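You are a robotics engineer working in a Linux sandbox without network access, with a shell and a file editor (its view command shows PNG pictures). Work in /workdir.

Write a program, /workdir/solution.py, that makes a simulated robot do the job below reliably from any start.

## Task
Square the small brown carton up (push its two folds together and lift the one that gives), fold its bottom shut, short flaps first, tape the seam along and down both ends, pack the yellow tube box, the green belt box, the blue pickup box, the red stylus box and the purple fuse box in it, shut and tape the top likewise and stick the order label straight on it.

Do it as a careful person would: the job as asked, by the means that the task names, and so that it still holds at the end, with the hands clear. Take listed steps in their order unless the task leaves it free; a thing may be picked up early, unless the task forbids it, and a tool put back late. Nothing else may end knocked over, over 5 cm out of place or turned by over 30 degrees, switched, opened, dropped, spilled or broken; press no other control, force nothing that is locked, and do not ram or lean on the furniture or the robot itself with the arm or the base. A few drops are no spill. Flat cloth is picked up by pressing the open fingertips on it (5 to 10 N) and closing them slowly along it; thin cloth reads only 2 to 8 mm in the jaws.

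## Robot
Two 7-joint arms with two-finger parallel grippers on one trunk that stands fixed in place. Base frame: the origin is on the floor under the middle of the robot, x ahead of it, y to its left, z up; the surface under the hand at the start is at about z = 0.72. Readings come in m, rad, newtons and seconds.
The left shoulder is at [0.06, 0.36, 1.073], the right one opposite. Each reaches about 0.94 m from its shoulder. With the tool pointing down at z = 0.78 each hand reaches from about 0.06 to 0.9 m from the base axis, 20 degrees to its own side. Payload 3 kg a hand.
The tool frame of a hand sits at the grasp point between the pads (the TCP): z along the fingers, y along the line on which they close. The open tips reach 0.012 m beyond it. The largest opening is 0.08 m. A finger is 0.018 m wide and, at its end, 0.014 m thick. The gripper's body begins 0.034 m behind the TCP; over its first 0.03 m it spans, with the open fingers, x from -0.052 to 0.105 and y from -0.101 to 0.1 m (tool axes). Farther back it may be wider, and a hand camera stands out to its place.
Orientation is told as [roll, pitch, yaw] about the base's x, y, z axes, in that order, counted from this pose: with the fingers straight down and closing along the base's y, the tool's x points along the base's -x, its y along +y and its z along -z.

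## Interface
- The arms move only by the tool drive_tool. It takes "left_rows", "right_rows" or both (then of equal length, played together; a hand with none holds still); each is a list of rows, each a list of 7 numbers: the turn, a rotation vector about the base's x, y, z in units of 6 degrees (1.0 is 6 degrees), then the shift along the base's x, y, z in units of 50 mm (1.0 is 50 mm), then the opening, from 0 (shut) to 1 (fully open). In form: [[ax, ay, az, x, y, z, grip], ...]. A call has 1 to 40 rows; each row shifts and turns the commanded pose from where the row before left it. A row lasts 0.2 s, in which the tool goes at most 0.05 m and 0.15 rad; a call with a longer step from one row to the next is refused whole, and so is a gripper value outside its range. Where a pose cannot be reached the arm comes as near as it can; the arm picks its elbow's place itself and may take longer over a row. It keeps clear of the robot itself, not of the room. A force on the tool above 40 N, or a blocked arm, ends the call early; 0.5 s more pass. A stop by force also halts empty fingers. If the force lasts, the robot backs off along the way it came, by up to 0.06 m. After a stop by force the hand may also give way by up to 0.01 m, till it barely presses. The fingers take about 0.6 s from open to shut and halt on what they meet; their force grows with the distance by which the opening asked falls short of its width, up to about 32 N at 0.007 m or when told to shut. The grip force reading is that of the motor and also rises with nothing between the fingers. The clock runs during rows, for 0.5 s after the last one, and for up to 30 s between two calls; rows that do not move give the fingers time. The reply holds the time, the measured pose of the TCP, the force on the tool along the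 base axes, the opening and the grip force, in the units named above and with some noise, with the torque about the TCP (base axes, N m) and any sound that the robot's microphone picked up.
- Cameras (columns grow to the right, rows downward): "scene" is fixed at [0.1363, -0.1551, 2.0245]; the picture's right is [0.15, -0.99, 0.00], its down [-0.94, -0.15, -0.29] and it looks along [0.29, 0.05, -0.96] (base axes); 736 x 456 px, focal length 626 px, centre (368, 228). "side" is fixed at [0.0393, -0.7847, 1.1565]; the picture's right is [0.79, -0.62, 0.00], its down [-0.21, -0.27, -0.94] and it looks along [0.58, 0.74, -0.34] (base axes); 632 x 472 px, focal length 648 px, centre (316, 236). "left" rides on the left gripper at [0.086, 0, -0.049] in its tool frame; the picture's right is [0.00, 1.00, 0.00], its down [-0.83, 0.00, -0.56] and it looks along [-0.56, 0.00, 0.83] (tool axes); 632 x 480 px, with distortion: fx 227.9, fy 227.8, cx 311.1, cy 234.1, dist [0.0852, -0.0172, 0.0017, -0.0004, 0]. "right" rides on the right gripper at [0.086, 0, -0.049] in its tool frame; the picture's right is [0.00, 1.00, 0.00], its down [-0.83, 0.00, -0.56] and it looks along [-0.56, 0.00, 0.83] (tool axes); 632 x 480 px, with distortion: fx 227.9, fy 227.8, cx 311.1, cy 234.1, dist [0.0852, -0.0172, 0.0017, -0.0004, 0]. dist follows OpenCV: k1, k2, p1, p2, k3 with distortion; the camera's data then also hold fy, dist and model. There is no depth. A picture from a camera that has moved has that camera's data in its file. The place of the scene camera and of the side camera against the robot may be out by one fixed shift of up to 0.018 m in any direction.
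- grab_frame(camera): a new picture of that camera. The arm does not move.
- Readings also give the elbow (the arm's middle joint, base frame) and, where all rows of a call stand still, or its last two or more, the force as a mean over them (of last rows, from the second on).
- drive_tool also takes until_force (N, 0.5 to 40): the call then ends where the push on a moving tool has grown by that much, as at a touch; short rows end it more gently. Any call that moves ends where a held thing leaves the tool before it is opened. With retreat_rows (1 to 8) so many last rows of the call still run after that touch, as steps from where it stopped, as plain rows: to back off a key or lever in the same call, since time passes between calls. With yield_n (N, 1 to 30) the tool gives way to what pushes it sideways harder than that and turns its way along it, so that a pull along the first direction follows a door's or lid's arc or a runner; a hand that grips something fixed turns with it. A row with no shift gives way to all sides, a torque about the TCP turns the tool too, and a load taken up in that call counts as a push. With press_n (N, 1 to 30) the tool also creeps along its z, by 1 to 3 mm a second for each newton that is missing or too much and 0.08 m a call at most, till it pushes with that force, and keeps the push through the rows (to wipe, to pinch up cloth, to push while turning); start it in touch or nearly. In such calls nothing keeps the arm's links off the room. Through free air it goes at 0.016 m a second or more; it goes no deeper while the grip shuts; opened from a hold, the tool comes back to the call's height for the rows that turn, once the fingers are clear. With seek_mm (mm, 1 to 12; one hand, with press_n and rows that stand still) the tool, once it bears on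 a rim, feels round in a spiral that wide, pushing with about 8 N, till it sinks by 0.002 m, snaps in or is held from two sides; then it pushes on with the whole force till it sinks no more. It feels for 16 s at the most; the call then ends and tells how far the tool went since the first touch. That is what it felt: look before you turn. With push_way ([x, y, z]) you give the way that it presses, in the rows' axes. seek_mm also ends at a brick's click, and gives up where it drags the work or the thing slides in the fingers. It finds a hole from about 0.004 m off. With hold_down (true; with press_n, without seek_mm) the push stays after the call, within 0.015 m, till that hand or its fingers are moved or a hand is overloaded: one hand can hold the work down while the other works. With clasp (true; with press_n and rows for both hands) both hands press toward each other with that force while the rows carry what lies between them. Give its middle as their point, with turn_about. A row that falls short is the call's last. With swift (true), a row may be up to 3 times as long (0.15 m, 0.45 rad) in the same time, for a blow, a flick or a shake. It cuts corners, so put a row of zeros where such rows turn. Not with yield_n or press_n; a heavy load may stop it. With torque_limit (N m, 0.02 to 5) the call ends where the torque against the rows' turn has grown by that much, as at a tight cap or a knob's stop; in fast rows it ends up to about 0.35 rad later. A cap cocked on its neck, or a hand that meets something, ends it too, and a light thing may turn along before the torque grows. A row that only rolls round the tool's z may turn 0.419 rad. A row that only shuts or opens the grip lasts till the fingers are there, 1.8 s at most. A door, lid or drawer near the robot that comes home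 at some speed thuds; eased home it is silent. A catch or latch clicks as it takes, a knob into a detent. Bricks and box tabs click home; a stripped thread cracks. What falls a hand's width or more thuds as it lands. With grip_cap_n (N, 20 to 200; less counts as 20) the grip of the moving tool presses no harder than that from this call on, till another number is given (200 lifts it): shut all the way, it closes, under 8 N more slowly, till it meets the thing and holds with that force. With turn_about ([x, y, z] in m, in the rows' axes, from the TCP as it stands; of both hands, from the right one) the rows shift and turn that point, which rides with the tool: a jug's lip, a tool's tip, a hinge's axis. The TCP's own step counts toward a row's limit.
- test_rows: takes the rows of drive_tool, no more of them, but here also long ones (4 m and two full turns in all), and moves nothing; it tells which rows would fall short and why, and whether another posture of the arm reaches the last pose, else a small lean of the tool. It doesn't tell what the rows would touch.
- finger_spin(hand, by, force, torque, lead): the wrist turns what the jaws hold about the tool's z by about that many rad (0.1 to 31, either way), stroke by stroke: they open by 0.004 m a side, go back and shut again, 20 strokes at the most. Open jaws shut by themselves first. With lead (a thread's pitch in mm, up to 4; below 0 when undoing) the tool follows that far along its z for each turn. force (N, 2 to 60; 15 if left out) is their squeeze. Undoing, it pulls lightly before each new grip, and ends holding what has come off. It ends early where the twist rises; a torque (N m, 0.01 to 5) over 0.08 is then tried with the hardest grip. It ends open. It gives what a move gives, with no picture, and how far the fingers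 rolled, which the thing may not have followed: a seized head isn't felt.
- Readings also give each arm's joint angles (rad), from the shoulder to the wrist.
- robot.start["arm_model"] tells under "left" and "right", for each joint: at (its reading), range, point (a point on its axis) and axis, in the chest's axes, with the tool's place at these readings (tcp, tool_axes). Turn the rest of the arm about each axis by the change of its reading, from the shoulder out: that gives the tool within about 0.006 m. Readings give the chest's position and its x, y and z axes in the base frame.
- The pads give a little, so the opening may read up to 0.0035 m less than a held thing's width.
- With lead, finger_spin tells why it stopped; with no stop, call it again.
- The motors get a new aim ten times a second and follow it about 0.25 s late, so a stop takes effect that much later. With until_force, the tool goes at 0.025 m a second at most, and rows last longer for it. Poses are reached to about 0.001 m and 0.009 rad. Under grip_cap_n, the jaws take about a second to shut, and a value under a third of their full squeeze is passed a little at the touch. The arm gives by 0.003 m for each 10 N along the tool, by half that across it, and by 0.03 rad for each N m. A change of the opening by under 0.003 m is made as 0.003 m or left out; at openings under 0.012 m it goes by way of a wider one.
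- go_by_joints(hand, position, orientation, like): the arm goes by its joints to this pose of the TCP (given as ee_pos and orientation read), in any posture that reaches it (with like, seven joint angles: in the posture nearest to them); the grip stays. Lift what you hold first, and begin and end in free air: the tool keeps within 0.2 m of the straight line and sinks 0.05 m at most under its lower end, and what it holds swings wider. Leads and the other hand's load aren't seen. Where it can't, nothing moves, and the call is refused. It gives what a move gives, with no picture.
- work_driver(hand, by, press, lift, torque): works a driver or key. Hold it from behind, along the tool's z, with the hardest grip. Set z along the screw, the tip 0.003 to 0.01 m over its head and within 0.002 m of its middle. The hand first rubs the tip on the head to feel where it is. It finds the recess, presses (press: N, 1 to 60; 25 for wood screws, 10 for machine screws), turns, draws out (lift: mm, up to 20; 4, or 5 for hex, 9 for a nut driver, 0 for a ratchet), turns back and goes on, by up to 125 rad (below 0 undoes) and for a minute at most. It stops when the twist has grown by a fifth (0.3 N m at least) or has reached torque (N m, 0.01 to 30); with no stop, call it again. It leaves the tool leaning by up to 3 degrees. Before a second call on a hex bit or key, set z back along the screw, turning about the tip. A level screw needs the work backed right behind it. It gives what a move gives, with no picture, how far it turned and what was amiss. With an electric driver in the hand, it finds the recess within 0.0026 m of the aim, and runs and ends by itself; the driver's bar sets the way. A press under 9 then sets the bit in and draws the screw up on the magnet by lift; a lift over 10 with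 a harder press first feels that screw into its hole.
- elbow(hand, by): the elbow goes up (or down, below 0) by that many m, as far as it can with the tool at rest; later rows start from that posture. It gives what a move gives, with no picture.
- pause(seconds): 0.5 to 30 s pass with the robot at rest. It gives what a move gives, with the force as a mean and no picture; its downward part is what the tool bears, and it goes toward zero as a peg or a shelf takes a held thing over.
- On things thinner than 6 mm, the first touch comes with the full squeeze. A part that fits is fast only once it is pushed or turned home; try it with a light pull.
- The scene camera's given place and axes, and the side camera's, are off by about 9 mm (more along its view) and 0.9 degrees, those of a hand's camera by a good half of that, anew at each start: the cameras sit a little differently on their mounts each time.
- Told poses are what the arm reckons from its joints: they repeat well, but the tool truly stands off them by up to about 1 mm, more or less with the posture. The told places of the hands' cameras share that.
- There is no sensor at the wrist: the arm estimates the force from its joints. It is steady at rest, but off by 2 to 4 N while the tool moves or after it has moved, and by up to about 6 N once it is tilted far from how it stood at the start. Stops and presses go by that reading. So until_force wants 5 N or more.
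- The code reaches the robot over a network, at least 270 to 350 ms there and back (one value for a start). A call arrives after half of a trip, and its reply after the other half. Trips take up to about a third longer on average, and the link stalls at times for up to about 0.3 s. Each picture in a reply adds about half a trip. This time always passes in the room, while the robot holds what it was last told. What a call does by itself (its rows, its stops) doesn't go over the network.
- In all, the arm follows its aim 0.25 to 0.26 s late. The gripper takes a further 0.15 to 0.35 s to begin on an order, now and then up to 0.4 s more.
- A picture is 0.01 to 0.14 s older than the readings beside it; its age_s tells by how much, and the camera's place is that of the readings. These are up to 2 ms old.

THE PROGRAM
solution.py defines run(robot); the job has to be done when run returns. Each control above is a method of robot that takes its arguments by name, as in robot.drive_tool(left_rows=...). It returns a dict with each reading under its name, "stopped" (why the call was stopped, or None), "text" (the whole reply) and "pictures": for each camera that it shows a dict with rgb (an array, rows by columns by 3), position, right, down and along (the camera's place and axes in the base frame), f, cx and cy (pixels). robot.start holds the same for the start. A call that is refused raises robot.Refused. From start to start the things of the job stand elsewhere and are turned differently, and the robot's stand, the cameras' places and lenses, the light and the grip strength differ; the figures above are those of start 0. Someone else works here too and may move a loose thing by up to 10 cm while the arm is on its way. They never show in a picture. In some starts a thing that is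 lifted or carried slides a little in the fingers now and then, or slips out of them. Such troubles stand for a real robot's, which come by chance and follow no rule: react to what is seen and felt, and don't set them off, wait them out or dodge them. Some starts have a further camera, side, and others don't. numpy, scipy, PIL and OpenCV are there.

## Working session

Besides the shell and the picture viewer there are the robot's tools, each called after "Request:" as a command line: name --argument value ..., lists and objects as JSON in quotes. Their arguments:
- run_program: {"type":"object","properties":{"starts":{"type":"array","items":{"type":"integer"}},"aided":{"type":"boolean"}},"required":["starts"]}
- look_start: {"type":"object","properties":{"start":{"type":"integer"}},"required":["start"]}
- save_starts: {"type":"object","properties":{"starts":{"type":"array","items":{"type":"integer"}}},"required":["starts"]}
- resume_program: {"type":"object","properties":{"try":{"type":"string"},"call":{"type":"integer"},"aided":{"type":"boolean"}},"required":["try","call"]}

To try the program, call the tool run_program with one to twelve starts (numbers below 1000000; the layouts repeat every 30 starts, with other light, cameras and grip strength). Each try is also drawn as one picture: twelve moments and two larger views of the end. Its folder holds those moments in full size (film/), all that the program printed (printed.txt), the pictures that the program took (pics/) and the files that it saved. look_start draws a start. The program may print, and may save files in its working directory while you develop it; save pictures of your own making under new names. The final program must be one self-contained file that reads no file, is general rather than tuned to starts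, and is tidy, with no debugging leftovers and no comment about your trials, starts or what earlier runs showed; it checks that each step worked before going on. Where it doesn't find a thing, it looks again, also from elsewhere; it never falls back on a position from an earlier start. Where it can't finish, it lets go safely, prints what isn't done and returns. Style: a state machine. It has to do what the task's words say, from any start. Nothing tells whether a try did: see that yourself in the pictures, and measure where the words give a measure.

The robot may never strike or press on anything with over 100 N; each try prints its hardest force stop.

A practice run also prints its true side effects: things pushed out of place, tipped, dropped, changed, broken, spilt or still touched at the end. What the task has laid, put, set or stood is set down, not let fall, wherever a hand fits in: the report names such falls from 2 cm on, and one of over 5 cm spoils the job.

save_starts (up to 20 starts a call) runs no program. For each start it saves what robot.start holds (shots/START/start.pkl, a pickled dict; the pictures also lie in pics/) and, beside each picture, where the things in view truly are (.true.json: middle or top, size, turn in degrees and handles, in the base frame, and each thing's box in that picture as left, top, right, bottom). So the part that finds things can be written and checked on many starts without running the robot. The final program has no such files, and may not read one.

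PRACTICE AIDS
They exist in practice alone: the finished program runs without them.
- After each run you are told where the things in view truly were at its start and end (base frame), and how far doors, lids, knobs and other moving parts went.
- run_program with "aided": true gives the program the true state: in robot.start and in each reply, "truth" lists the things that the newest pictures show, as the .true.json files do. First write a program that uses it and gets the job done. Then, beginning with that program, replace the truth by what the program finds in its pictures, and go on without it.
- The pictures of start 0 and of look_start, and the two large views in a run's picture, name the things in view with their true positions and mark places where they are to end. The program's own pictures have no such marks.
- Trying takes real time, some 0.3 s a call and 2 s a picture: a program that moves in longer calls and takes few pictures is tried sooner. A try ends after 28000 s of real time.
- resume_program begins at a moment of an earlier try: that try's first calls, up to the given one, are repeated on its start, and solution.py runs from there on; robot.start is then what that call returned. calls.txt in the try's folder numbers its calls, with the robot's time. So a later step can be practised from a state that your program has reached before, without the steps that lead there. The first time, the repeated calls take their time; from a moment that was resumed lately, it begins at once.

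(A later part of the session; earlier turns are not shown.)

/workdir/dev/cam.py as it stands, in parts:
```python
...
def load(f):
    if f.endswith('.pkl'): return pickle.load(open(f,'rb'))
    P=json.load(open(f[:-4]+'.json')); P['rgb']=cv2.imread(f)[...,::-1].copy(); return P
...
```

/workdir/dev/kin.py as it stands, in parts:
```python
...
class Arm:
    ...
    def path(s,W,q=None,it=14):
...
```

```bash
cd /workdir && cat dev/h_rehearse.py && cat dev/truth.py dev/cam.py && cat k && cat tools/p.sh && ls shots/0 shots/0/pics && python3 -c "
import json
d=json.load(open('shots/0/pics/000_scene.true.json')) if __import__('os').path.exists('shots/0/pics/000_scene.true.json') else None
print(json.dumps(d)[:5000])"
```

```text
# ---- dev: rehearsal with test_rows
class RecArms(Arms):
    def __init__(s):
        s.aim={'left':Pose(vec(0.44,0.14,1.06),downward(-X),0.08),'right':Pose(vec(0.44,-0.32,1.06),downward(-X),0.08)}; s.W=[]; s.tag=''
    def width(s,h): return 0.0032 if h=='left' else 0.022
    def settle(s,*h): pass
    def unwind(s,h,pose): s.move(**{h:[pose]})
    def move(s,left=None,right=None,**o):
        for a,b in itertools.zip_longest(left or [],right or []):
            for h,x in (('left',a),('right',b)):
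                if x: s.aim[h]=x.but(opening=x.opening if x.opening is not None else s.aim[h].opening)
            s.W.append((s.tag,s.aim['left'],s.aim['right']))
class FakeEyes:
    def look(s,*c): return []
    def find_carton(s,v,e,b): return e
    def find_gun(s,v,b): return Block(b.point(0.038,-0.319,0.044),np.eye(3))
    def find_label(s,v,b): return Block(b.point(0.063,-0.208,0.075),np.eye(3))
    def taped(s,*a): return True
    def labelled(s,*a): return True
def record(B,dx,dy,phi):
    j=Job.__new__(Job); j.arms=RecArms(); j.eyes=FakeEyes(); j.board=Block(vec(*B,0.73),np.eye(3)); j.boxes={}; j.packed=[]; j.done=set(); j.gun_home=None
    j.workplace=lambda po: Carton(po,B[0]+dx,B[1]+dy,phi)
    j.carton=Carton('lying',B[0]-0.025,B[1]+0.016,0,5)
    def do(*names):
        for n in names: j.arms.tag=n+('T' if j.carton.posture=='upright' else ''); getattr(j,n)()
    do('assess','stand','assess','fold_short','assess','fold_long','tape','inspect_tape','tip_over','set_upright','assess','spread','assess')
    j.arms.tag='pack'; j.arms.move(right=[lookout(j.carton,-1,0.25)])
    for it in list(ITEMS.values())[1:4]:
        r=packing_reach(it); p=Pose(j.carton.point(it.left,r),downward(j.carton.near*-np.sign(r)))
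        j.arms.move([Pose(vec(B[0],B[1]+0.3,0.95),downward(Y)),p.at_height(0.94),p.at_height(0.787),p.at_height(0.96)])
    j.packed=list(ITEMS)
    do('assess','fold_short','assess','fold_long','tape','inspect_tape','label','inspect_label')
    return j.arms.W
def rehearse(robot,arms,W,tags):
    ks=[k for k,w in enumerate(W) if w[0] in tags]; k0=ks[0]
    pts=[(k-k0,W[k][1],W[k][2]) for k in [k0-1]+ks]
    if tags[0].startswith('tape'): pts=[(-2,W[k0-1][1]+Z*0.1,W[k0-1][2])]+pts[:38]
    for tol in (0.001,0.01,0.02,0.03,0.045,0.06):
        now=dict(arms.aim); rows={h:[] for h in HANDS}; lab=[]
        for n,(k,*g) in enumerate(pts):
            legs={h:Leg(h,now[h],x) for h,x in zip(HANDS,g)}
            size=max(np.linalg.norm(l.shift)+0.15*np.linalg.norm(l.swing+l.rest) for l in legs.values())
            if size<tol: continue
            c=2 if any(l.swing.any() for l in legs.values()) else 1
            for h,l in legs.items(): rows[h]+=l.rows(c,0); now[h]=l.goal
            lab+=[k]*c
        if len(lab)<=40: break
    try: t=robot.test_rows(left_rows=rows['left'],right_rows=rows['right'])['text']
    except robot.Refused as e: return 'REFUSED '+str(e)[:100]
    if 'fall short' not in t: return None
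    import re
    t=re.sub(r'; no clear posture[^)]*|; another posture[^)]*| \(1 is at the shoulder\)| hand would fall short','',t.replace('\n',' '))
    t=re.sub(r'row ((\d+, )*\d+)',lambda m:'@'+','.join(str(lab[int(x)-1]) for x in m.group(1).split(', ')),t)
    return t[:260]
def run(robot):
    import time
    T={t['name']:t for t in robot.start['truth']}
    B=np.array(T['packing job board']['centre'][:2]) if 'packing job board' in T else np.array(T['label feeder']['centre'][:2])-[0.101,-0.208]
    j=Job(robot); j.board=Block(vec(*B,0.73),np.eye(3)); c=j.workplace('upright'); arms=j.arms
    arms.move([Pose(vec(0.44, 0.14, 1.06), downward(-X), OPEN)],[Pose(vec(0.44, -0.32, 1.06), downward(-X), OPEN)])
    arms.move([lookout(c,1)],[lookout(c,-1)]); arms.settle(*HANDS); t0=time.time()
    for dphi in PHIS:
        cand=(B,c.x-B[0],c.y-B[1],c.yaw+dphi); W=record(*cand); print('B',B,'cand',np.round(cand[1:],3))
        for tags in STEPTAGS:
            r=rehearse(robot,arms,W,tags)
            if r: print('   ',tags[0],r,flush=True)
    print('real',time.time()-t0)
PHIS=(0,-12,12)
STEPTAGS=(('stand',),('fold_short',),('fold_long',),('tape',),('inspect_tape',),('tip_over',),('set_upright',),('spreadT',),('pack',),('fold_shortT',),('fold_longT',),('tapeT',),('inspect_tapeT',),('labelT',))
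import json,glob,numpy as np
def truth(s):
    T={}
    for f in glob.glob(f'/workdir/shots/{s}/pics/*.true.json'):
        for t in json.load(open(f))['things']: T[t['name']]=t
    B=np.array(T['packing job board']['centre'][:2]) if 'packing job board' in T else np.array(T['label feeder']['centre'][:2])-[0.101,-0.208]
    return T,B
import json,pickle,glob,cv2,numpy as np
def load(f):
    if f.endswith('.pkl'): return pickle.load(open(f,'rb'))
    P=json.load(open(f[:-4]+'.json')); P['rgb']=cv2.imread(f)[...,::-1].copy(); return P
def pk(run,n): return load(glob.glob(f'/workdir/runs/{run}*/p{n:03d}_*.pkl')[0])
def KD(P): return np.array([[P['f'],0,P['cx']],[0,P.get('fy',P['f']),P['cy']],[0,0,1.]]),np.array(P.get('dist',[0]*5),float)
def Rc(P): return np.array([P['right'],P['down'],P['along']],float)
def proj(P,X):
    K,D=KD(P); c=(np.asarray(X,float).reshape(-1,3)-P['position'])@Rc(P).T
    x,y=c[:,0]/c[:,2],c[:,1]/c[:,2]; r=x*x+y*y; k=1+D[0]*r+D[1]*r*r+D[4]*r**3
    u=x*k+2*D[2]*x*y+D[3]*(r+2*x*x); v=y*k+D[2]*(r+2*y*y)+2*D[3]*x*y
    o=np.c_[u*K[0,0]+K[0,2],v*K[1,1]+K[1,2]]; o[(c[:,2]<0.005)|(r>4)]=-1e4; return o
def ray(P,uv):
    K,D=KD(P); n=cv2.undistortPoints(np.asarray(uv,float).reshape(-1,1,2),K,D).reshape(-1,2)
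    return np.c_[n,np.ones(len(n))]@Rc(P)
def onz(P,uv,z):
    d=ray(P,uv); p=np.array(P['position']); return p+d*((z-p[2])/d[:,2])[:,None]
def ortho(P,x0,x1,y0,y1,z,res=0.0005,grid=0.01):
    xs=np.arange(x1,x0,-res); ys=np.arange(y1,y0,-res); G=np.stack(np.broadcast_arrays(xs[:,None],ys[None,:],z),-1)
    uv=proj(P,G.reshape(-1,3)).reshape(len(xs),len(ys),2).astype(np.float32)
    im=cv2.remap(P['rgb'][...,::-1].copy(),uv[...,0],uv[...,1],cv2.INTER_CUBIC)
    if grid:
        o=im.copy()
        for x in np.arange(np.ceil(x0/grid)*grid,x1,grid):
            r=int(round((x1-x)/res)); cv2.line(o,(0,r),(len(ys),r),(255,255,0),1); cv2.putText(im,'%.2f'%x,(0,r),0,0.35,(255,255,255),1); cv2.putText(o,'%.2f'%x,(0,r),0,0.35,(255,255,255),1)
        for k,y in enumerate(np.arange(np.ceil(y0/grid)*grid,y1,grid)):
            c=int(round((y1-y)/res)); cv2.line(o,(c,0),(c,len(xs)),(255,255,0),1)
            for q in (im,o): cv2.putText(q,'%.2f'%y,(c-14,10+10*(k%2)),0,0.35,(255,255,255),1)
        im=cv2.addWeighted(im,0.75,o,0.25,0)
    return im
def hcat(ims,out='/workdir/v/a.png'):
    h=max(i.shape[0] for i in ims); cv2.imwrite(out,np.hstack([np.pad(i,((0,h-i.shape[0]),(0,4),(0,0))) for i in ims]))
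#!/bin/bash
PYTHONPATH=/workdir/dev:/workdir:$PYTHONPATH exec python3 "$@"
#!/bin/bash
sed 's/ q=.*//; s/ T=\[[^]]*\]//; s/ real=[0-9.]*//; s/ stop=None//; s/ bbf=9.//; s/ fbf=9.//; s/ lbf=9.//; s/ rbf=9.//; s/ rows=[0-9]*//' /workdir/runs/$1*/printed.txt | cut -c1-${2:-220}
shots/0:
pics
start.pkl

shots/0/pics:
000_left.json
000_left.png
000_left.true.json
000_right.json
000_right.png
000_right.true.json
000_scene.json
000_scene.png
000_scene.true.json
000_side.json
000_side.png
000_side.true.json
{"time_s": 0.0, "things": [{"name": "small brown carton", "centre": [0.528, -0.084, 0.732], "size": [0.2, 0.086, 0.004], "yaw": -90.0, "tilt": 0, "foot_top_z": [0.73, 0.733]}, {"name": "yellow tube box", "centre": [0.679, 0.102, 0.747], "size": [0.085, 0.034, 0.034], "yaw": -90.0, "tilt": 0, "foot_top_z": [0.73, 0.764], "box": [264, 141, 306, 166]}, {"name": "small brown carton inside", "top": [0.491, -0.084, 0.801], "size": [0.188, 0.123], "yaw": -90.0}, {"name": "green belt box", "centre": [0.599, 0.103, 0.741], "size": [0.075, 0.045, 0.022], "yaw": -90.0, "tilt": 0, "foot_top_z": [0.73, 0.752], "box": [259, 174, 298, 202]}, {"name": "blue pickup box", "centre": [0.514, 0.148, 0.747], "size": [0.048, 0.048, 0.034], "yaw": -90.0, "tilt": 0, "foot_top_z": [0.73, 0.764], "box": [235, 206, 264, 235]}, {"name": "red stylus box", "centre": [0.513, 0.068, 0.743], "size": [0.036, 0.03, 0.026], "yaw": -90.0, "tilt": 0, "foot_top_z": [0.73, 0.756], "box": [276, 217, 297, 236]}, {"name": "purple fuse box", "centre": [0.434, 0.104, 0.741], "size": [0.055, 0.03, 0.022], "yaw": -90.0, "tilt": 0, "foot_top_z": [0.73, 0.752], "box": [248, 250, 277, 270]}, {"name": "order label", "centre": [0.614, -0.41, 0.805], "size": [0.06, 0.09, 0.0], "yaw": -90.0, "tilt": 0, "foot_top_z": [0.804, 0.806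], "box": [504, 186, 537, 230]}, {"name": "small brown carton back wall", "centre": [0.527, -0.219, 0.74], "moves": "turns", "axis": [-1.0, 0.01, 0.0], "pivot": [0.526, -0.319, 0.738], "now": 178.0, "shut_open": [90.0, 0.0], "box": [370, 215, 419, 261]}, {"name": "small brown carton back top flap", "centre": [0.604, -0.22, 0.74], "handles": [[0.63, -0.22, 0.74]], "moves": "turns", "axis": [0.01, 1.0, 0.0], "pivot": [0.57, -0.219, 0.74], "now": 0.0, "shut_open": [90.0, 0.0], "box": [379, 186, 468, 228]}, {"name": "small brown carton right wall", "centre": [0.527, -0.252, 0.734], "moves": "turns", "axis": [-1.0, 0.01, 0.0], "pivot": [0.527, -0.184, 0.733], "now": 2.0, "shut_open": [90.0, 0.0]}, {"name": "small brown carton right top flap", "centre": [0.6, -0.252, 0.734], "handles": [[0.626, -0.252, 0.734]], "moves": "turns", "axis": [-0.01, -1.0, 0.03], "pivot": [0.566, -0.252, 0.734], "now": -0.0, "shut_open": [90.0, 0.0]}, {"name": "packing job board", "centre": [0.552, -0.202, 0.725], "size": [0.78, 0.33, 0.01], "yaw": -90.0, "tilt": 0, "foot_top_z": [0.72, 0.73], "box": [220, 136, 597, 318]}, {"name": "small brown carton back bottom flap", "centre": [0.449, -0.219, 0.74], "handles": [[0.423, -0.251, 0.74]], "moves": "turns", "axis": [-0.01, -1.0, 0.0], "pivot": [0.484, -0.219, 0.74], "now": 0.0, "shut_open": [90.0, 0.0], "box": [367, 254, 460, 300]}, {"name": "small brown carton right bottom flap", "centre": [0.453, -0.251, 0.734], "handles": [[0.427, -0.23, 0.733]], "moves": "turns", "axis": [0.01, 1.0, -0.03], "pivot": [0.487, -0.252, 0.734], "now": -0.0, "shut_open": [90.0, 0.0]}, {"name": "label feeder", "centre": [0.652, -0.41, 0.767], "size": [0.12, 0.118, 0.075], "yaw": -90.0, "tilt": 0, "foot_top_z": [0.73, 0.805], "box": [502, 163, 552, 227]}]}
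```

```bash
cd /workdir && cat dev/lib.py | head -420
```

```text
import math, time
import numpy as np, cv2
from scipy.spatial.transform import Rotation as Rot, Slerp
CMD={}
R0=np.diag([-1.,1.,-1.])
X,Y,Z=np.eye(3)
def V(*a): return np.array(a,float)
def unit(v): v=np.asarray(v,float); return v/np.linalg.norm(v)
def rot(axis,deg): return Rot.from_rotvec(unit(axis)*math.radians(deg)).as_matrix()
def ori(roll=0,pitch=0,yaw=0): return Rot.from_euler('xyz',[roll,pitch,yaw],degrees=True).as_matrix()@R0
def axes(z,x):
    z=unit(z); x=unit(np.asarray(x,float)-z*np.dot(x,z)); return np.column_stack([x,np.cross(z,x),z])
def rotvec(R): return Rot.from_matrix(R).as_rotvec()
class Bot:
    def __init__(s,robot):
        s.r=robot; s.last=dict(robot.start); s.p={}; s.R={}; s.g={}; s.n=0; s.q=False; s.log={}
        s.sync()
        for h in ('left','right'):
            w=s.last[h+'_gripper_width']
            s.g[h]=0. if s.last[h+'_grasp_force']>5 else min(1,w/0.08)
        if CMD:
            k=max((k for k in CMD if float(k)<=robot.start['t']+0.01),key=float)
            for h,(p,R,g) in CMD[k].items(): s.p[h],s.R[h],s.g[h]=np.array(p),np.array(R),g
    def pos(s,h): return np.array(s.last[h+'_ee_pos'])
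    def ori(s,h): return Rot.from_euler('xyz',s.last[h+'_orientation']).as_matrix()@R0
    def sync(s):
        for h in ('left','right'): s.p[h]=s.pos(h); s.R[h]=s.ori(h)
    def take(s,r,tag=''):
        s.last.update(r); s.n+=1
        s.log[r.get('t')]={h:(s.p[h].tolist(),s.R[h].tolist(),s.g[h]) for h in s.p}
        import json; json.dump(s.log,open('cmd.json','w'))
        extra=[l for l in r['text'].split('\n') if not any(l.startswith(k) for k in ('t:','stops so far','left_','right_','chest','left joints','right joints'))]
        msg=f"[{s.n}] {tag} t={r.get('t')} stop={r['stopped']} {extra if extra else ''}"
        for h in ('left','right'):
            if h+'_ee_pos' in r and (h in tag or 'both' in tag):
                msg+=f"\n     {h[0]} p={r[h+'_ee_pos']} e={np.round((s.pos(h)-s.p[h])*1000,1)} er={np.round(np.degrees(rotvec(s.ori(h)@s.R[h].T)),1)} F={r.get(h+'_mean force',r[h+'_wrist_force'])} T={r[h+'_ft_torque']} w={r[h+'_gripper_width']} gf={r[h+'_grasp_force']}"+(f" q={r[h+'_joint angles']}" if s.q else '')
        print(msg,flush=True)
        return r
    def move(s,left=None,right=None,v=0.2,w=0.7,hold=0,tag='',**kw):
        """waypoint lists [(p,R,g)], None keeps"""
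        W={h:([x] if isinstance(x,tuple) else list(x)) for h,x in (('left',left),('right',right)) if x is not None}
        n=max(len(x) for x in W.values()); rows={h:[] for h in W}
        for k in range(n):
            seg={}; m=1
            for h,x in W.items():
                p,R,g=(tuple(x[k])+(None,None))[:3] if k<len(x) else (None,None,None)
                p=s.p[h] if p is None else np.asarray(p,float); R=s.R[h] if R is None else R; g=s.g[h] if g is None else g
                d=p-s.p[h]; a=rotvec(R@s.R[h].T); seg[h]=(d,a,g)
                m=max(m,math.ceil(np.linalg.norm(d)/((v[k] if isinstance(v,list) else v)*0.2)-1e-6),math.ceil(np.linalg.norm(a)/(w*0.2)-1e-6))
                s.p[h],s.R[h],s.g[h]=p,R,g
            for h,(d,a,g) in seg.items():
                rows[h]+=[[*map(float,np.degrees(a)/6/m),*map(float,d/0.05/m),float(g)]]*m
        for h in W: rows[h]+=[[0,0,0,0,0,0,float(s.g[h])]]*hold
        N=len(next(iter(rows.values())))
        for i in range(0,N,40):
            t0=time.time()
            r=s.r.drive_tool(**{h+'_rows':x[i:i+40] for h,x in rows.items()},**kw)
            s.take(r,f"{tag} {'+'.join(W)} rows={len(rows[list(W)[0]][i:i+40])} real={time.time()-t0:.1f}")
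            if r['stopped'] or 'out of reach' in r['text']:
                for h in W: s.p[h]=s.pos(h); s.R[h]=s.ori(h)
                break
        return r
    def joints(s,h,p,R,like=None):
        o=Rot.from_matrix(R@R0.T).as_euler('xyz')
        kw={} if like is None else dict(like=list(map(float,like)))
        r=s.r.go_by_joints(hand=h,position=list(map(float,p)),orientation=list(map(float,o)),**kw)
        s.p[h]=np.array(p,float); s.R[h]=R
        return s.take(r,'joints '+h)
    def pic(s,cam,name=None):
        r=s.r.grab_frame(camera=cam); s.n+=1
        if 'truth' in r: s.last['truth']=r['truth']
        P=r['pictures'][cam]
        import pickle
        pickle.dump(dict(P,state={k:v for k,v in s.last.items() if k not in('pictures','arm_model')}),open(f'p{s.n:03d}_{cam}.pkl','wb'))
        print(f'[{s.n}] pic {cam} {name or ""}',flush=True)
        return P
    def truth(s,name):
        for t in s.last.get('truth',[]):
            if t['name']==name: return t
    def ang(s):
        T=s.last.get('truth',[]); o=[]
        for t in T:
            n=t['name']
            if n=='small brown carton': o.insert(0,f"C{t['centre']} yaw{t['yaw']} tilt{t['tilt']}")
            elif 'now' in t: o.append(''.join(w[0] for w in n.split()[3:])+f"={t['now']:.0f}")
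        print('     A',' '.join(sorted(o)))
    def theta(s):
        for t in s.last.get('truth',[]):
            if t['name'].endswith(('right wall','left wall')): return t['now']
            if t['name'].endswith('back wall'): return 180-t['now']
    def show(s,*keys):
        for t in s.last.get('truth',[]):
            if any(k in t['name'] for k in keys):
                print('     T',{k:v for k,v in t.items() if k not in ('box','moves','shut_open','handles')})
CAM_P=V(0.086,0,-0.049); CAM_A=V(-0.5635,0,0.8261); CAM_D=V(-0.8261,0,-0.5635)
def view(target,along,down,dist):
    """tool pose whose camera looks at target"""
    a=unit(along); d=unit(np.asarray(down,float)-a*np.dot(down,a))
    Cw=np.column_stack([np.cross(d,a),d,a]); Ct=np.column_stack([np.cross(CAM_D,CAM_A),CAM_D,CAM_A])
    R=Rot.from_matrix(Cw@Ct.T).as_matrix()
    return np.asarray(target)-a*dist-R@CAM_P,R
def gunpose(roller,phi,e):
    tz=V(math.cos(math.radians(phi)),math.sin(math.radians(phi)),0); t=np.cross(Z,tz); e=math.radians(e)
    u=t*math.cos(e)+Z*math.sin(e); n=-t*math.sin(e)+Z*math.cos(e)
    return roller+0.179*u+0.0345*n-0.015*tz, axes(tz,u)
def clasp(c,psi,gap,tau=30,g=0.2):
    out=[]
    for s in (1,-1):
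        R=rot(Y,psi)@rot(X,-s*(90-tau))@ori(yaw=90*s)
        out.append((c+V(0,s*(0.1035+gap),0)-R@V(0.009,0,0.012),R,g))
    return out
def both(b,W,**kw): return b.move(left=[w[0] for w in W],right=[w[1] for w in W],tag='both',**kw)
def azim(a): a=math.radians(a); return V(math.cos(a),math.sin(a),0)
def hand(cam,tilt=0):
    a=math.radians(tilt); return axes(-Z*math.cos(a)-cam*math.sin(a),cam*math.cos(a)-Z*math.sin(a))
def sc(a): a=math.radians(a); return math.sin(a),math.cos(a)
def tip(p,R,g=None,x=0,y=0): return (p-R@V(x,y,0.012),R,g)
def fold_short(b,c,phi,H0,end,skew=5,peak=120):
    L=azim(phi); t=np.cross(Z,L); e=azim(phi-skew); inw=-end*np.cross(Z,e)
    H=V(c[0],c[1],H0)+end*0.102*t+0.03*e; R=hand(e,-12)
    at=lambda d,h: tip(H+inw*d+Z*h,R,0)
    def arc(a):
        s,k=sc(a)
        if a<=90: return at(0.068*s-0.006,0.068*k+0.002-np.interp(a,[0,40,70],[0.003,0.003,0]))
        return at(0.048*s+0.014,0.048*k+0.002)
    A=[15,30,45,60,75,90,105,peak]
    b.move(left=[at(-0.006,0.1),at(-0.006,0.078),arc(0)]+[arc(a) for a in A],v=[0.2,0.1,0.03]+[0.09]*len(A),hold=3,tag='left'); b.ang()
    b.move(left=[arc(105),arc(90),at(0.058,0.03),at(0.058,0.1)],v=[0.1,0.1,0.15,0.2],tag='left'); b.ang()
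def cpose(b,near=110):
    T=b.truth('small brown carton'); phi=T['yaw']+90; L=azim(phi); t=np.cross(Z,L); th=b.theta(); sk=90-th
    c=V(*T['centre'])+0.069*L-t*0.069*math.tan(math.radians(sk)); print('     pose',np.round(c,4),phi,sk); return c,phi,sk
def fold_long(b,c,phi,H0,skew=3):
    L=azim(phi); t=np.cross(Z,L); C=V(c[0],c[1],H0); sk=math.tan(math.radians(skew))
    R=hand(L,12); P=C+0.028*(L-t*sk)
    H=C+Z*0.004-0.069*L-t*0.045
    pre=lambda a: np.interp(a,[0,20,45,70],[0.0055,0.005,0.003,0])
    def arc(a):
        s,k=sc(a); RR=hand(-L,np.interp(a,[0,45],[22,42]))
        if a<=48: return tip(H+L*0.069*s+Z*(0.069*k-pre(a)),RR,0,x=-0.002)
        return tip(H+L*(0.058*s-0.002*k)+Z*(0.058*k+0.002*s-pre(a)),RR,0,x=0.009)
    p,RR,_=arc(0)
    b.move(left=[tip(P+Z*0.1,R,1),tip(P+Z*0.035,R),tip(P+Z*0.001,R,x=0.009)],right=[(p-L*0.05+Z*0.05,RR,0),(p+Z*0.03,RR),(p+Z*0.014,RR)],v=[0.2,0.15,0.08],hold=1,tag='both'); b.ang()
    b.move(right=arc(0),v=0.03,hold=1,tag='both'); b.ang()
    for A in ((8,15),(30,45),(60,)):
        b.move(right=[arc(a) for a in A],v=0.07,tag='both'); b.ang()
    b.move(left=[tip(P+Z*0.04+L*0.005,R,1),tip(P+Z*0.1+L*0.03,R,1)],tag='both'); b.ang()
    b.move(right=[arc(a) for a in (75,88)],v=0.07,tag='both'); b.ang()
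    R2=hand(t,10); H=C+Z*0.004+0.069*L+t*0.075
    def arc2(a):
        s,k=sc(a); return tip(H-L*0.069*s+Z*(0.069*k+0.002*s-pre(a)),R2,0,x=0.009)
    b.move(left=[(arc2(0)[0]+Z*0.04,R2,0),(arc2(0)[0]+Z*0.014,R2,0)],v=[0.2,0.1],w=0.75,tag='both'); b.ang()
    b.move(left=[arc2(a) for a in (0,8,15,30,45)],v=[0.03]+[0.08]*4,tag='both'); b.ang()
    b.move(left=[arc2(a) for a in (60,75,90)],v=0.08,tag='both'); b.ang()
    b.move(left=(b.p['left']-Z*0.004,),v=0.03,hold=2,tag='both'); b.ang()
    b.move(right=[(b.p['right']+Z*0.02-L*0.02,),(b.p['right']+Z*0.08-L*0.15,)],tag='both'); b.ang()
def gun0(roller,phi,e):
    p,R=gunpose(roller,phi,e); return p,R@rot(Z,180)

def claspR(L,side,tau):
    n=side*L; s,k=sc(tau); return axes(-n*k-Z*s,Z*k-n*s)
def turn1(c,phi,tilt=30,p0=-50):
    L=azim(phi); t=np.cross(Z,L); sg=np.sign((rot(L,10)@Z)@-t)
    def W(psi,gap,M,up=0):
        Q=rot(L,sg*psi); out=[]
        for side in (1,-1):
            R=Q@rot(L,sg*p0)@hand(side*L,tilt); P=M+Q@(t*0.06+Z*0.044)+side*L*(0.071+gap)+Z*up
            out.append(tip(P,R,0.4,x=-0.009))
        return out
    return W
def turn2(phi):
    L=azim(phi); t=np.cross(Z,L); sg=np.sign((rot(L,10)@Z)@-t)
    def W(psi,M,back=0):
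        Q=rot(L,sg*psi); return M+Q@(t*(0.0585+back)+L*0.069+Z*0.03),Q@axes(-t,-Z)
    return W
def roll(phi,t0=35,t1=25,half=0.071,sg=1,g=0.25):
    L=azim(phi)
    def W(psi,gap,P,tau=None):
        if tau is None: tau=np.interp(psi,[0,60,120,180],[t0,0,0,-t1])
        out=[]
        for side in (1,-1):
            R=rot(L,sg*psi)@hand(side*L,90-tau)
            out.append(tip(P+side*L*(half+gap+0.009*abs(math.sin(math.radians(tau)))),R,g))
        return out
    return W
def turnA(phi,p=17):
    """corner pinch of the standing carton; psi = pitch of the carton"""
    L=azim(phi); t=np.cross(Z,L); s,k=sc(p); z=-t*k-Z*s
    def W(psi,M,back=0,yaw=0):
        Q=rot(Z,yaw)@rot(L,psi); return M+Q@(t*0.096+L*0.069-Z*0.0345-z*back),Q@axes(z,Z)
    return W
def turnB(phi,p=15,cam=1):
    L=azim(phi); t=np.cross(Z,L); s,k=sc(p); z=-t*k-Z*s
    def W(psi,M,back=0,yaw=0):
        Q=rot(Z,yaw)@rot(L,psi); return M+Q@(t*0.068+L*0.069+Z*0.02-z*back),Q@axes(z,Z*cam)
    return W
def upright(b):
    T=b.truth('small brown carton'); phi=(T['yaw']+90)%180; sk=90-b.theta()
    I=b.truth('small brown carton inside'); t=azim(phi+90); L=azim(phi)
    f=V(*T['centre']); side=np.sign((V(*I['top'])-f)@L)
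    c=f+side*0.069*L+side*t*0.069*math.tan(math.radians(sk))*(1 if T['centre'][2]<0.8 else -1); c[2]=0
    print('     pose',np.round(c,4),phi,sk); return c,phi
def spread(b,c,phi,peak=145):
    L=azim(phi); t=np.cross(Z,L)
    def W(be,gap=0,up=0):
        out=[]; s,k=sc(be); th=np.interp(be,[10,70],[25,10]); r=np.interp(be,[0,45],[0.053,0.045])
        for side in (1,-1):
            n=side*L; P=c+Z*(0.818+up)+n*0.069+r*(n*s+Z*k)+(0.002+gap)*(Z*s-n*k)+t*0.02
            out.append(tip(P,hand(n,th),0,x=0.009 if be<90+th else -0.009))
        return out
    both(b,[W(0,-0.06,0.1),W(0,0.016,0.05),W(0,0.016)],v=[0.2,0.2,0.1],hold=1); b.ang()
    both(b,[W(a) for a in (0,15,30,45,60,80,99,101,120,135,peak)],v=0.09,hold=3); b.pic('side'); b.ang()
    both(b,[W(120),W(101),W(99,0.01),W(99,0.04),W(99,0.04,0.1)],v=0.15); b.pic('side'); b.ang()
def sweep(c,phi,H0,side,a,s,tilt=35,r=0.056,gap=0):
    L=azim(phi); t=np.cross(Z,L); n=side*L; sn,k=sc(a); d=Z*k-n*sn; m=n*k+Z*sn; H=c+Z*H0+n*0.069+t*s; R=hand(n,tilt)
    if a<-tilt: return (H+0.068*d+0.002*m+gap*n-R@V(-0.009,0,0.012-(0.068-r)),R,0)
    return tip(H+r*d+(0.002+gap)*m,R,0,x=-0.009 if a<90-tilt else 0.009)
def close_long(b,c,phi,H0,a0):
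    L=azim(phi); t=np.cross(Z,L); C=c+Z*H0
    R=hand(L,12); P=C+0.028*L-Z*0.004
    S=lambda side,a,s,**k: sweep(c,phi,H0,side,a,s,**k)
    p=S(-1,a0,0.06,gap=0.012)
    b.move(left=[tip(P+Z*0.1,R,1),tip(P+Z*0.035,R),tip(P+Z*0.001,R,x=0.009)],right=[(p[0]-L*0.03+Z*0.1,p[1],0),(p[0]-L*0.015+Z*0.04,),p],v=[0.2,0.15,0.08],hold=1,tag='both'); b.pic('side'); b.ang()
    for A in ((-100,-85,-70),(-55,-36,-20),(0,15),(30,45),(60,)):
        b.move(right=[S(-1,a,np.interp(a,[-70,45],[0.06,-0.08]),tilt=np.interp(a,[0,45],[35,42])) for a in A],v=0.1,tag='both'); b.ang()
    b.move(left=[tip(P+Z*0.04+L*0.005,R,1),tip(P+Z*0.1+L*0.06,R,1)],tag='both'); b.ang()
    p=S(1,a0,0.075,gap=0.012)
    b.move(right=[S(-1,75,-0.08,tilt=30),S(-1,88,-0.08,tilt=12),S(-1,90,-0.08,tilt=12,gap=-0.004)],left=[(p[0]+L*0.03+Z*0.1,p[1],0),(p[0]+L*0.015+Z*0.04,),(p[0]+L*0.01+Z*0.03,)],v=[0.1,0.1,0.03],hold=1,tag='both'); b.ang()
    R2=hand(t,10); H=C+0.069*L+t*0.078
    def arc2(a):
        s,k=sc(a); return tip(H-L*0.069*s+Z*(0.069*k+0.002*s),R2,0,x=0.009)
    b.move(left=[p]+[S(1,a,0.075) for a in (-100,-85,-70,-55,-36,-20)],v=0.1,tag='both'); b.ang()
    b.move(left=[S(1,0,0.075,tilt=30),S(1,15,0.075,tilt=25)],v=0.1,tag='both'); b.ang()
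    s,k=sc(32); Rm=Slerp([0,1],Rot.from_matrix([hand(L,25),R2]))(0.65).as_matrix()
    b.move(left=[tip(H+0.061*(Z*k-L*s)+0.012*(L*k+Z*s),Rm,0),arc2(55)],v=0.1,tag='both'); b.pic('side'); b.ang()
    b.move(left=[arc2(a) for a in (70,80,90)],v=0.08,tag='both'); b.ang()
    b.move(left=(b.p['left']-Z*0.004,),v=0.03,hold=2,tag='both'); b.ang()
    b.move(right=[(b.p['right']+Z*0.03-L*0.01,),(b.p['right']+Z*0.1-L*0.15,)],tag='both'); b.pic('side'); b.ang()
SLOT={'yellow tube box':(-0.036,0.027,-0.008,0),'green belt box':(-0.036,-0.021,-0.008,0),'blue pickup box':(0.036,0.02,0.004,0),'red stylus box':(-0.018,-0.021,0,0.022),'purple fuse box':(0.036,-0.028,0.008,0)}
def pack(b,c,phi,name,T):
    L=azim(phi); t=np.cross(Z,L); s,l,off,base=SLOT[name]; sz=T['size']; R=ori(yaw=T['yaw']); Rp=hand(t*-np.sign(s))
    P=V(*T['centre']); P[2]+=sz[2]/2+0.012-0.010; P+=R[:,0]*abs(off)
    zt=max(0.787,0.738+base+sz[2]+0.003); Q=c+t*s+L*l; g=(sz[1]+0.016)/0.08
    b.move(left=[(V(P[0],P[1],0.96),R,g),(P+Z*0.02,),(P,)],v=[0.25,0.2,0.05],tag='')
    b.move(left=(None,None,0),hold=4,grip_cap_n=20,tag='left')
    b.move(left=[(V(P[0],P[1],0.93),),(Q+Z*0.93,Rp),(Q+Z*(zt+0.014),),(Q+Z*zt,)],v=[0.2,0.25,0.15,0.04],hold=1,tag='left'); b.ang()
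    b.move(left=(None,None,(b.last['left_gripper_width']+0.008)/0.08),hold=2,tag='left')
    b.move(left=(Q+Z*0.93,),tag=''); b.pic('left'); b.show(name)
def close2(b,c,phi,H0,a0,dbg=True):
    L=azim(phi); t=np.cross(Z,L); C=c+Z*H0
    R=hand(L,12); P=C+0.03*L-Z*0.004
    def S(side,a,s,g=0.5,**k): p,R,_=sweep(c,phi,H0,side,a,s,**k); return p,R,g
    s0=0.05 if a0<-40 else 0
    p=S(-1,a0,s0,gap=0.012)
    b.move(left=[tip(P+Z*0.1,R,1),tip(P+Z*0.035,R),tip(P+Z*0.001,R,x=0.009)],right=[(p[0]-L*0.03+Z*0.1,p[1],0.5),(p[0]-L*0.015+Z*0.04,),p],v=[0.2,0.15,0.08],hold=1,tag='both'); b.ang()
    for A in ([a for a in (-100,-85,-70,-55,-36,-20) if a>=a0],(0,20,38)):
        if A: b.move(right=[S(-1,a,np.interp(a,[-70,0],[s0,0]),tilt=np.interp(a,[0,45],[35,42])) for a in A],v=0.1,tag='both'); b.ang()
    b.move(left=[tip(P+Z*0.04+L*0.005,R,1),tip(P+Z*0.1+L*0.06,R,1)],tag='both'); b.ang()
    p=S(1,a0,0,gap=0.012)
    b.move(right=[S(-1,60,0,tilt=35),S(-1,75,0,tilt=25,r=0.045),S(-1,88,0,tilt=12,r=0.03),S(-1,90,0,tilt=12,r=0.03,gap=-0.004)],left=[(p[0]+L*0.03+Z*0.1,p[1],0.5),(p[0]+L*0.015+Z*0.04,),(p[0]+L*0.01+Z*0.03,),p],v=[0.1,0.1,0.1,0.05],hold=1,tag='both'); b.ang()
    for A in ([a for a in (-100,-85,-70,-55,-36,-20) if a>=a0],(0,20,40),(60,75,90)):
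        if A: b.move(left=[S(1,a,0,tilt=np.interp(a,[0,45],[35,42])) for a in A],v=0.1,tag='both'); b.ang()
    b.move(left=[S(1,90,0,tilt=42),S(1,90,0,tilt=42,gap=0.06),(C+L*0.2+Z*0.15,hand(L,0))],right=[S(-1,90,0,tilt=12,r=0.03,gap=-0.004),S(-1,90,0,tilt=12,r=0.03,gap=0.07),(C-L*0.25+Z*0.17,hand(t,0))],tag='both'); b.ang()
def pin(b,c,phi,H,s=0.06,g=1,pre=0.005):
    L=azim(phi); t=np.cross(Z,L); R=hand(t,10); P=c+Z*H+t*s
    b.move(left=[tip(P+Z*0.09,R,g),tip(P+Z*0.012,R,x=0.009),tip(P-Z*pre,R,x=0.009)],v=[0.2,0.1,0.03],hold=1,tag='left'); b.ang()
def tape(b,c,phi,H,gun):
    L=azim(phi); t=np.cross(Z,L); C=c+Z*H
    G=lambda s,z,e: gun0(C+t*s+Z*z,phi,e)
    def go(*W,v=0.05,hold=1,**kw):
        b.move(right=[G(*w) for w in W],v=v,hold=hold,tag='both '+str(np.round(W[-1],4)),**kw)
    b.move(right=[(gun+Z*0.15,ori(),0.5),(gun+Z*0.015,),(gun,)],v=[0.2,0.2,0.04],tag='')
    b.move(right=(None,None,0),hold=4,tag='right')
    p,R=G(0,0.05,90); p[2]=max(p[2],1.0)
    b.move(right=[(V(gun[0],gun[1],1.0),),(p-L*0.22,R),G(-0.135,0.04,100)],tag='right')
    go((-0.135,-0.02,100),(-0.125,-0.066,100),v=0.12)
    go((-0.1095,-0.066,100),v=0.03,hold=3); b.pic("scene"); b.ang()
    go((-0.1095,-0.045,100),(-0.1095,-0.004,100),(-0.107,0.005,100),(-0.1,0.0095,95),(-0.09,0.009,85),(-0.05,0.009,85)); b.ang()
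    R=hand(L,45); P=C+0.052*L
    b.move(left=[(b.p['left']+Z*0.05,None,1),(b.p['left']+Z*0.07+L*0.14,),tip(P+L*0.08+Z*0.08,R,1,x=0.009)],tag=''); b.ang()
    go((0.04,0.009,80),v=0.1)
    b.move(left=[tip(P+Z*0.01,R,1,x=0.009),tip(P-Z*0.006,R,1,x=0.009)],v=[0.1,0.03],tag='')
    go((0.095,0.0098,75),(0.11,0.0098,70),(0.125,0.0,55),(0.125,-0.02,30),(0.125,-0.03,30),v=0.1)
    go((0.1105,-0.03,30),(0.1105,-0.066,30),v=0.03,hold=2)
    go((0.115,-0.068,45),(0.118,-0.072,53))
    go((0.16,-0.05,55),(0.16,0.1,80),v=0.15); b.pic('side'); b.ang()
    p,R=G(0,0.05,90); p[2]=max(p[2],1.0)
    b.move(left=[(b.p['left']+Z*0.05+L*0.02,),(C+Z*0.1+L*0.15,hand(L,0))],right=[(None,),(p-L*0.22,R)],tag='both')
    b.move(right=[(V(gun[0],gun[1],1.0),ori()),(gun+Z*0.016,),(gun+Z*0.0015,)],v=[.2,.2,.03],hold=1,tag='right')
    b.move(right=[(None,None,0.5)],hold=3,tag='right')
    b.move(right=[(gun+Z*0.2,)],tag='')
def raise_long(b,c,phi,H0,peak=62):
    L=azim(phi); t=np.cross(Z,L)
    def W(a,gap=0,d=0,up=0):
        o=[]
        for side in (1,-1):
            p,R,_=sweep(c,phi,H0,side,a,np.interp(a,[-70,0],[0.05,0.02]),tilt=np.interp(a,[0,45],[35,42]),gap=gap); o.append((p+side*L*d+Z*up,R,0.4))
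        return o
    both(b,[W(-100,0.012,0.03,0.1),W(-100,0.012,0.015,0.04),W(-100,0.012)]+[W(a) for a in (-100,-85,-70,-55,-36,-20,0,20,40,peak)],v=[0.2,0.15,0.08]+[0.1]*10,hold=2); b.ang()
    both(b,[W(30),W(0,0.01),W(0,0.03,0,0.06)],v=0.15); b.ang()
def shut_long(b,c,phi,H0):
    L=azim(phi); t=np.cross(Z,L); C=V(c[0],c[1],H0); c=V(c[0],c[1],0)
    R=hand(L,12); P=C+0.03*L-Z*0.004
    def S(a,s,**k): p,R,_=sweep(c,phi,H0,-1,a,s,**k); return p,R,0.35
    p=S(-20,0,gap=0.004)
    b.move(left=[tip(P+Z*0.1,R,1),tip(P+Z*0.035,R),tip(P+Z*0.001,R,x=0.009)],right=[(p[0]-L*0.04+Z*0.08,p[1],0.35),(p[0]-L*0.02+Z*0.03,),p],v=[0.2,0.15,0.08],hold=1,tag='both'); b.ang()
    b.move(right=[S(a,0,tilt=np.interp(a,[0,45],[35,42])) for a in (0,20,40)],v=0.1,tag='both'); b.ang()
    b.move(right=[S(58,0,tilt=42)],v=0.1,tag='both'); b.ang()
    b.move(left=[tip(P+Z*0.04+L*0.005,R,1),tip(P+Z*0.1+L*0.06,R,1)],tag='both'); b.ang()
    R2=hand(t,10)
    def A(a,up=0):
        s,k=sc(a); w=np.interp(a,[0,60],[0.08,0.048]); return tip(C+t*0.08+L*(0.069-0.045*s+0.002*k-w/2)+Z*(0.045*k+0.002*s+up),R2,w/0.08,x=0.009)
    b.move(right=[S(70,-0.035,tilt=35,r=0.052),S(82,-0.07,tilt=25,r=0.048),S(87,-0.07,tilt=10,r=0.048),S(90,-0.07,tilt=10,r=0.048,gap=-0.004)],left=[(C+L*0.17+t*0.05+Z*0.13,hand(azim(phi+45),5)),(A(-45,0.08)[0]+L*0.02,R2),A(-45,0.05),A(-45,0.045)],v=[0.15,0.15,0.06,0.03],hold=1,tag='both'); b.ang()
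    b.move(left=[A(-45,0.013)]+[A(a) for a in (0,20,40)],v=0.1,tag='both'); b.ang()
    b.move(left=[A(a) for a in (60,75,87)]+[A(90,-0.005)],v=[0.1,0.1,0.08,0.03],hold=1,tag='both'); b.ang()
    b.move(right=[(b.p['right']+Z*0.03-L*0.005,),(b.p['right']+Z*0.12-L*0.15,)],tag='both'); b.ang()
def label_get(b,P):
    s,k=sc(35); z=V(k,0,-s); R=axes(z,-Y)
    b.move(right=[(P+V(-0.1,0,0.2),ori(yaw=90),0.4),tip(P-z*0.06+Z*0.05,R),tip(P-z*0.03,R),tip(P,R)],v=[0.2,0.2,0.1,0.05],hold=1,tag='right')
    b.move(right=(None,None,0),hold=3,tag='right'); b.show('order label')
    b.move(right=[tip(P+V(-0.01,0,0.03),R),tip(P+V(-0.05,0,0.1),R)],v=[0.06,0.15],tag='right'); b.show('order label')
def label_lay(b,M,t,p,pics=True):
    s,k=sc(p); R=axes(-t*k-Z*s,np.cross(Z,t)); F=M-t*0.045; n=0.078
    def W(a,up=0):
        s,k=sc(a); r=n*(1-0.05*((p+4-a)/55)**2); return tip(F+r*(t*k+Z*s)+Z*up,R)
    b.move(right=[W(p+4,0.06),W(p+4,0.008)],tag='right'); b.show('order label')
    for A in ((p+4,45),(30,18,9)):
        b.move(right=[W(a) for a in A],v=0.05,hold=1,tag='right'); b.pic('left'); b.show('order label')
    b.move(right=(None,None,0.2),hold=2,tag='right'); b.pic('left'); b.show('order label')
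    q=b.p['right'].copy()
    b.move(right=(q+t*0.015+Z*0.005,),v=0.03,hold=1,tag='right'); b.pic('left'); b.show('order label')
    b.move(right=[(q+t*0.04+Z*0.02,),(q+t*0.04+Z*0.08,)],v=0.06,hold=1,tag='right'); b.pic('left'); b.show('order label')
    R=hand(np.cross(Z,t),0)
    b.move(right=[tip(M-t*0.03+Z*0.06,R,0),tip(M-t*0.03+Z*0.01,R),tip(M-t*0.03-Z*0.003,R)],v=[0.2,0.1,0.03],hold=1,tag='right'); b.pic('left'); b.show('order label')
    for s in (0,0.03):
        b.move(right=[tip(M+t*(s-0.03)+Z*0.02,R),tip(M+t*s+Z*0.02,R),tip(M+t*s-Z*0.003,R)],v=[0.1,0.1,0.04],hold=1,tag='right'); b.show('order label')
    b.move(right=tip(M+Z*0.1,R),tag='right'); b.pic('left'); b.show('order label')
def label2(b,c,phi,H,P):
    L=azim(phi); t=np.cross(Z,L); M=V(c[0],c[1],H)+L*0.036
    s,k=sc(35); z=V(k,0,-s); R=axes(z,-Y)
    b.move(right=[(P+V(-0.1,0,0.2),ori(yaw=90),0.4),tip(P-z*0.06+Z*0.05,R),tip(P-z*0.03,R),tip(P,R)],v=[0.2,0.2,0.1,0.05],hold=1,tag='right')
    b.move(right=[(None,None,0),(None,),(None,),tip(P+Z*0.004,R),tip(P+Z*0.008,R)],hold=2,tag='right'); b.show('order label')
    b.move(right=[tip(P+V(-0.01,0,0.03),R),tip(P+V(-0.05,0,0.12),R)],v=[0.06,0.15],tag='right'); b.show('order label')
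    s,k=sc(50); R=axes(-t*k-Z*s,-L); F=M-t*0.045
    def W(a,up=0):
        s2,k2=sc(a); return tip(F+0.06*(t*k2+Z*s2)+0.019*(t*k+Z*s)+Z*up,R)
    n=unit(L-t); RL=hand(n,35); Q=M-t*0.028
    b.move(right=[W(55,0.05),W(55,0.008)],left=[tip(Q+n*0.12+Z*0.12,RL,0),tip(Q+n*0.07+Z*0.07,RL)],tag='both'); b.show('order label')
    b.move(right=[W(a) for a in (55,40,25,12,2)],v=0.06,hold=1,tag='right'); b.pic('left'); b.show('order label')
    b.move(left=[tip(Q+Z*0.012+n*0.005,RL,x=0.009),tip(Q-Z*0.005,RL,x=0.009)],v=[0.1,0.03],hold=1,tag='both'); b.pic('side'); b.show('order label')
    b.move(right=(None,None,0.12),hold=2,tag='both'); b.show('order label')
    q=b.p['right'].copy()
    for d in (0.006,0.012,0.025):
        b.move(right=(q+t*d+Z*0.002,),v=0.03,hold=2,tag='both'); b.show('order label')
    b.pic('right')
    b.move(right=[(q+t*0.04+Z*0.02,),(q+t*0.04+Z*0.15-L*0.2,)],v=[0.06,0.2],tag='right'); b.show('order label')
    R=hand(L,0)
    for s in (0,0.03):
        b.move(left=[(b.p['left']+Z*0.025,),tip(M+t*s+Z*0.02,R),tip(M+t*s+Z*0.01,R),tip(M+t*s-Z*0.004,R)],v=[0.1,0.1,0.1,0.03],hold=1,tag='left'); b.show('order label')
    b.move(left=tip(M+Z*0.1+L*0.15,R),tag='left'); b.pic('left'); b.pic('scene'); b.show('order label')
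def shut_long(b,c,phi,H0,a0=-20):
    L=azim(phi); t=np.cross(Z,L); C=V(c[0],c[1],H0); c=V(c[0],c[1],0)
    R=hand(L,12); P=C+0.03*L-Z*0.004
    def S(a,s,side=-1,**k): p,R,_=sweep(c,phi,H0,side,a,s,**k); return p,R,0.35
    low=[a for a in (-100,-85,-70,-55,-36,-20) if a>=a0]
    p=S(a0,np.interp(a0,[-70,-20],[0.05,0]),gap=0.012 if a0<-50 else 0.004)
    b.move(left=[tip(P+Z*0.1,R,1),tip(P+Z*0.035,R),tip(P+Z*0.001,R,x=0.009)],right=[(p[0]-L*0.03+Z*0.1,p[1],0.35),(p[0]-L*0.015+Z*0.04,),p],v=[0.2,0.15,0.08],hold=1,tag='both'); b.ang()
    b.move(right=[S(a,np.interp(a,[-70,-20,30],[0.05,0,-0.048]),tilt=np.interp(a,[0,45],[35,42])) for a in low+[0,20,40]],v=0.1,tag='both'); b.ang()
    b.move(right=[S(58,-0.048,tilt=42)],v=0.1,tag='both'); b.ang()
    b.move(left=[tip(P+Z*0.04+L*0.005,R,1),tip(P+Z*0.1+L*0.06,R,1)],tag='both'); b.ang()
    R2=hand(t,10)
    def A(a,up=0):
        s,k=sc(a); w=np.interp(a,[0,60],[0.08,0.048]); return tip(C+t*0.078+L*(0.069-0.045*s+0.002*k-w/2)+Z*(0.045*k+0.002*s+up),R2,w/0.08,x=0.009)
    b.move(right=[S(a,-0.048,tilt=42,r=0.052) for a in (72,86)]+[S(90,-0.048,tilt=42,r=0.052,gap=-0.004)],v=[0.1,0.1,0.03],hold=1,tag='both'); b.ang()
    if a0<-50:
        p=S(a0,-0.03,1,gap=0.012)
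        b.move(left=[(p[0]+L*0.03+Z*0.1,p[1],0.35),(p[0]+L*0.015+Z*0.04,),p]+[S(a,-0.03,1,tilt=np.interp(a,[0,45],[35,42])) for a in low+[0,20,40,60]],v=[0.2,0.15,0.08]+[0.1]*10,hold=1,tag='both'); b.ang()
        b.move(left=[S(30,-0.03,1,tilt=40,gap=0.02)],tag=''); b.ang()
    b.move(left=[(C+L*0.17+t*0.05+Z*0.13,hand(azim(phi+45),5),1),(A(-25,0.06)[0]+L*0.02,R2),A(-25,0.04)],tag='both'); b.ang()
    b.move(left=[A(-25,0.004)]+[A(a) for a in (0,20,40)],v=0.1,tag='both'); b.ang()
    b.move(left=[A(a) for a in (60,75,87)]+[A(90,-0.005)],v=[0.1,0.1,0.08,0.03],hold=1,tag='both'); b.ang()
    b.move(right=[(b.p['right']+Z*0.03-L*0.005,),(b.p['right']+Z*0.12-L*0.15,)],tag='both'); b.ang()
GUARD='''
def guard(b):
    take=b.take
    def t2(r,tag=''):
        take(r,tag)
        if r['stopped'] or 'out of reach' in r['text']: b.pic('side'); b.pic('scene'); raise SystemExit
        return r
    b.take=t2
'''
exec(GUARD)
```

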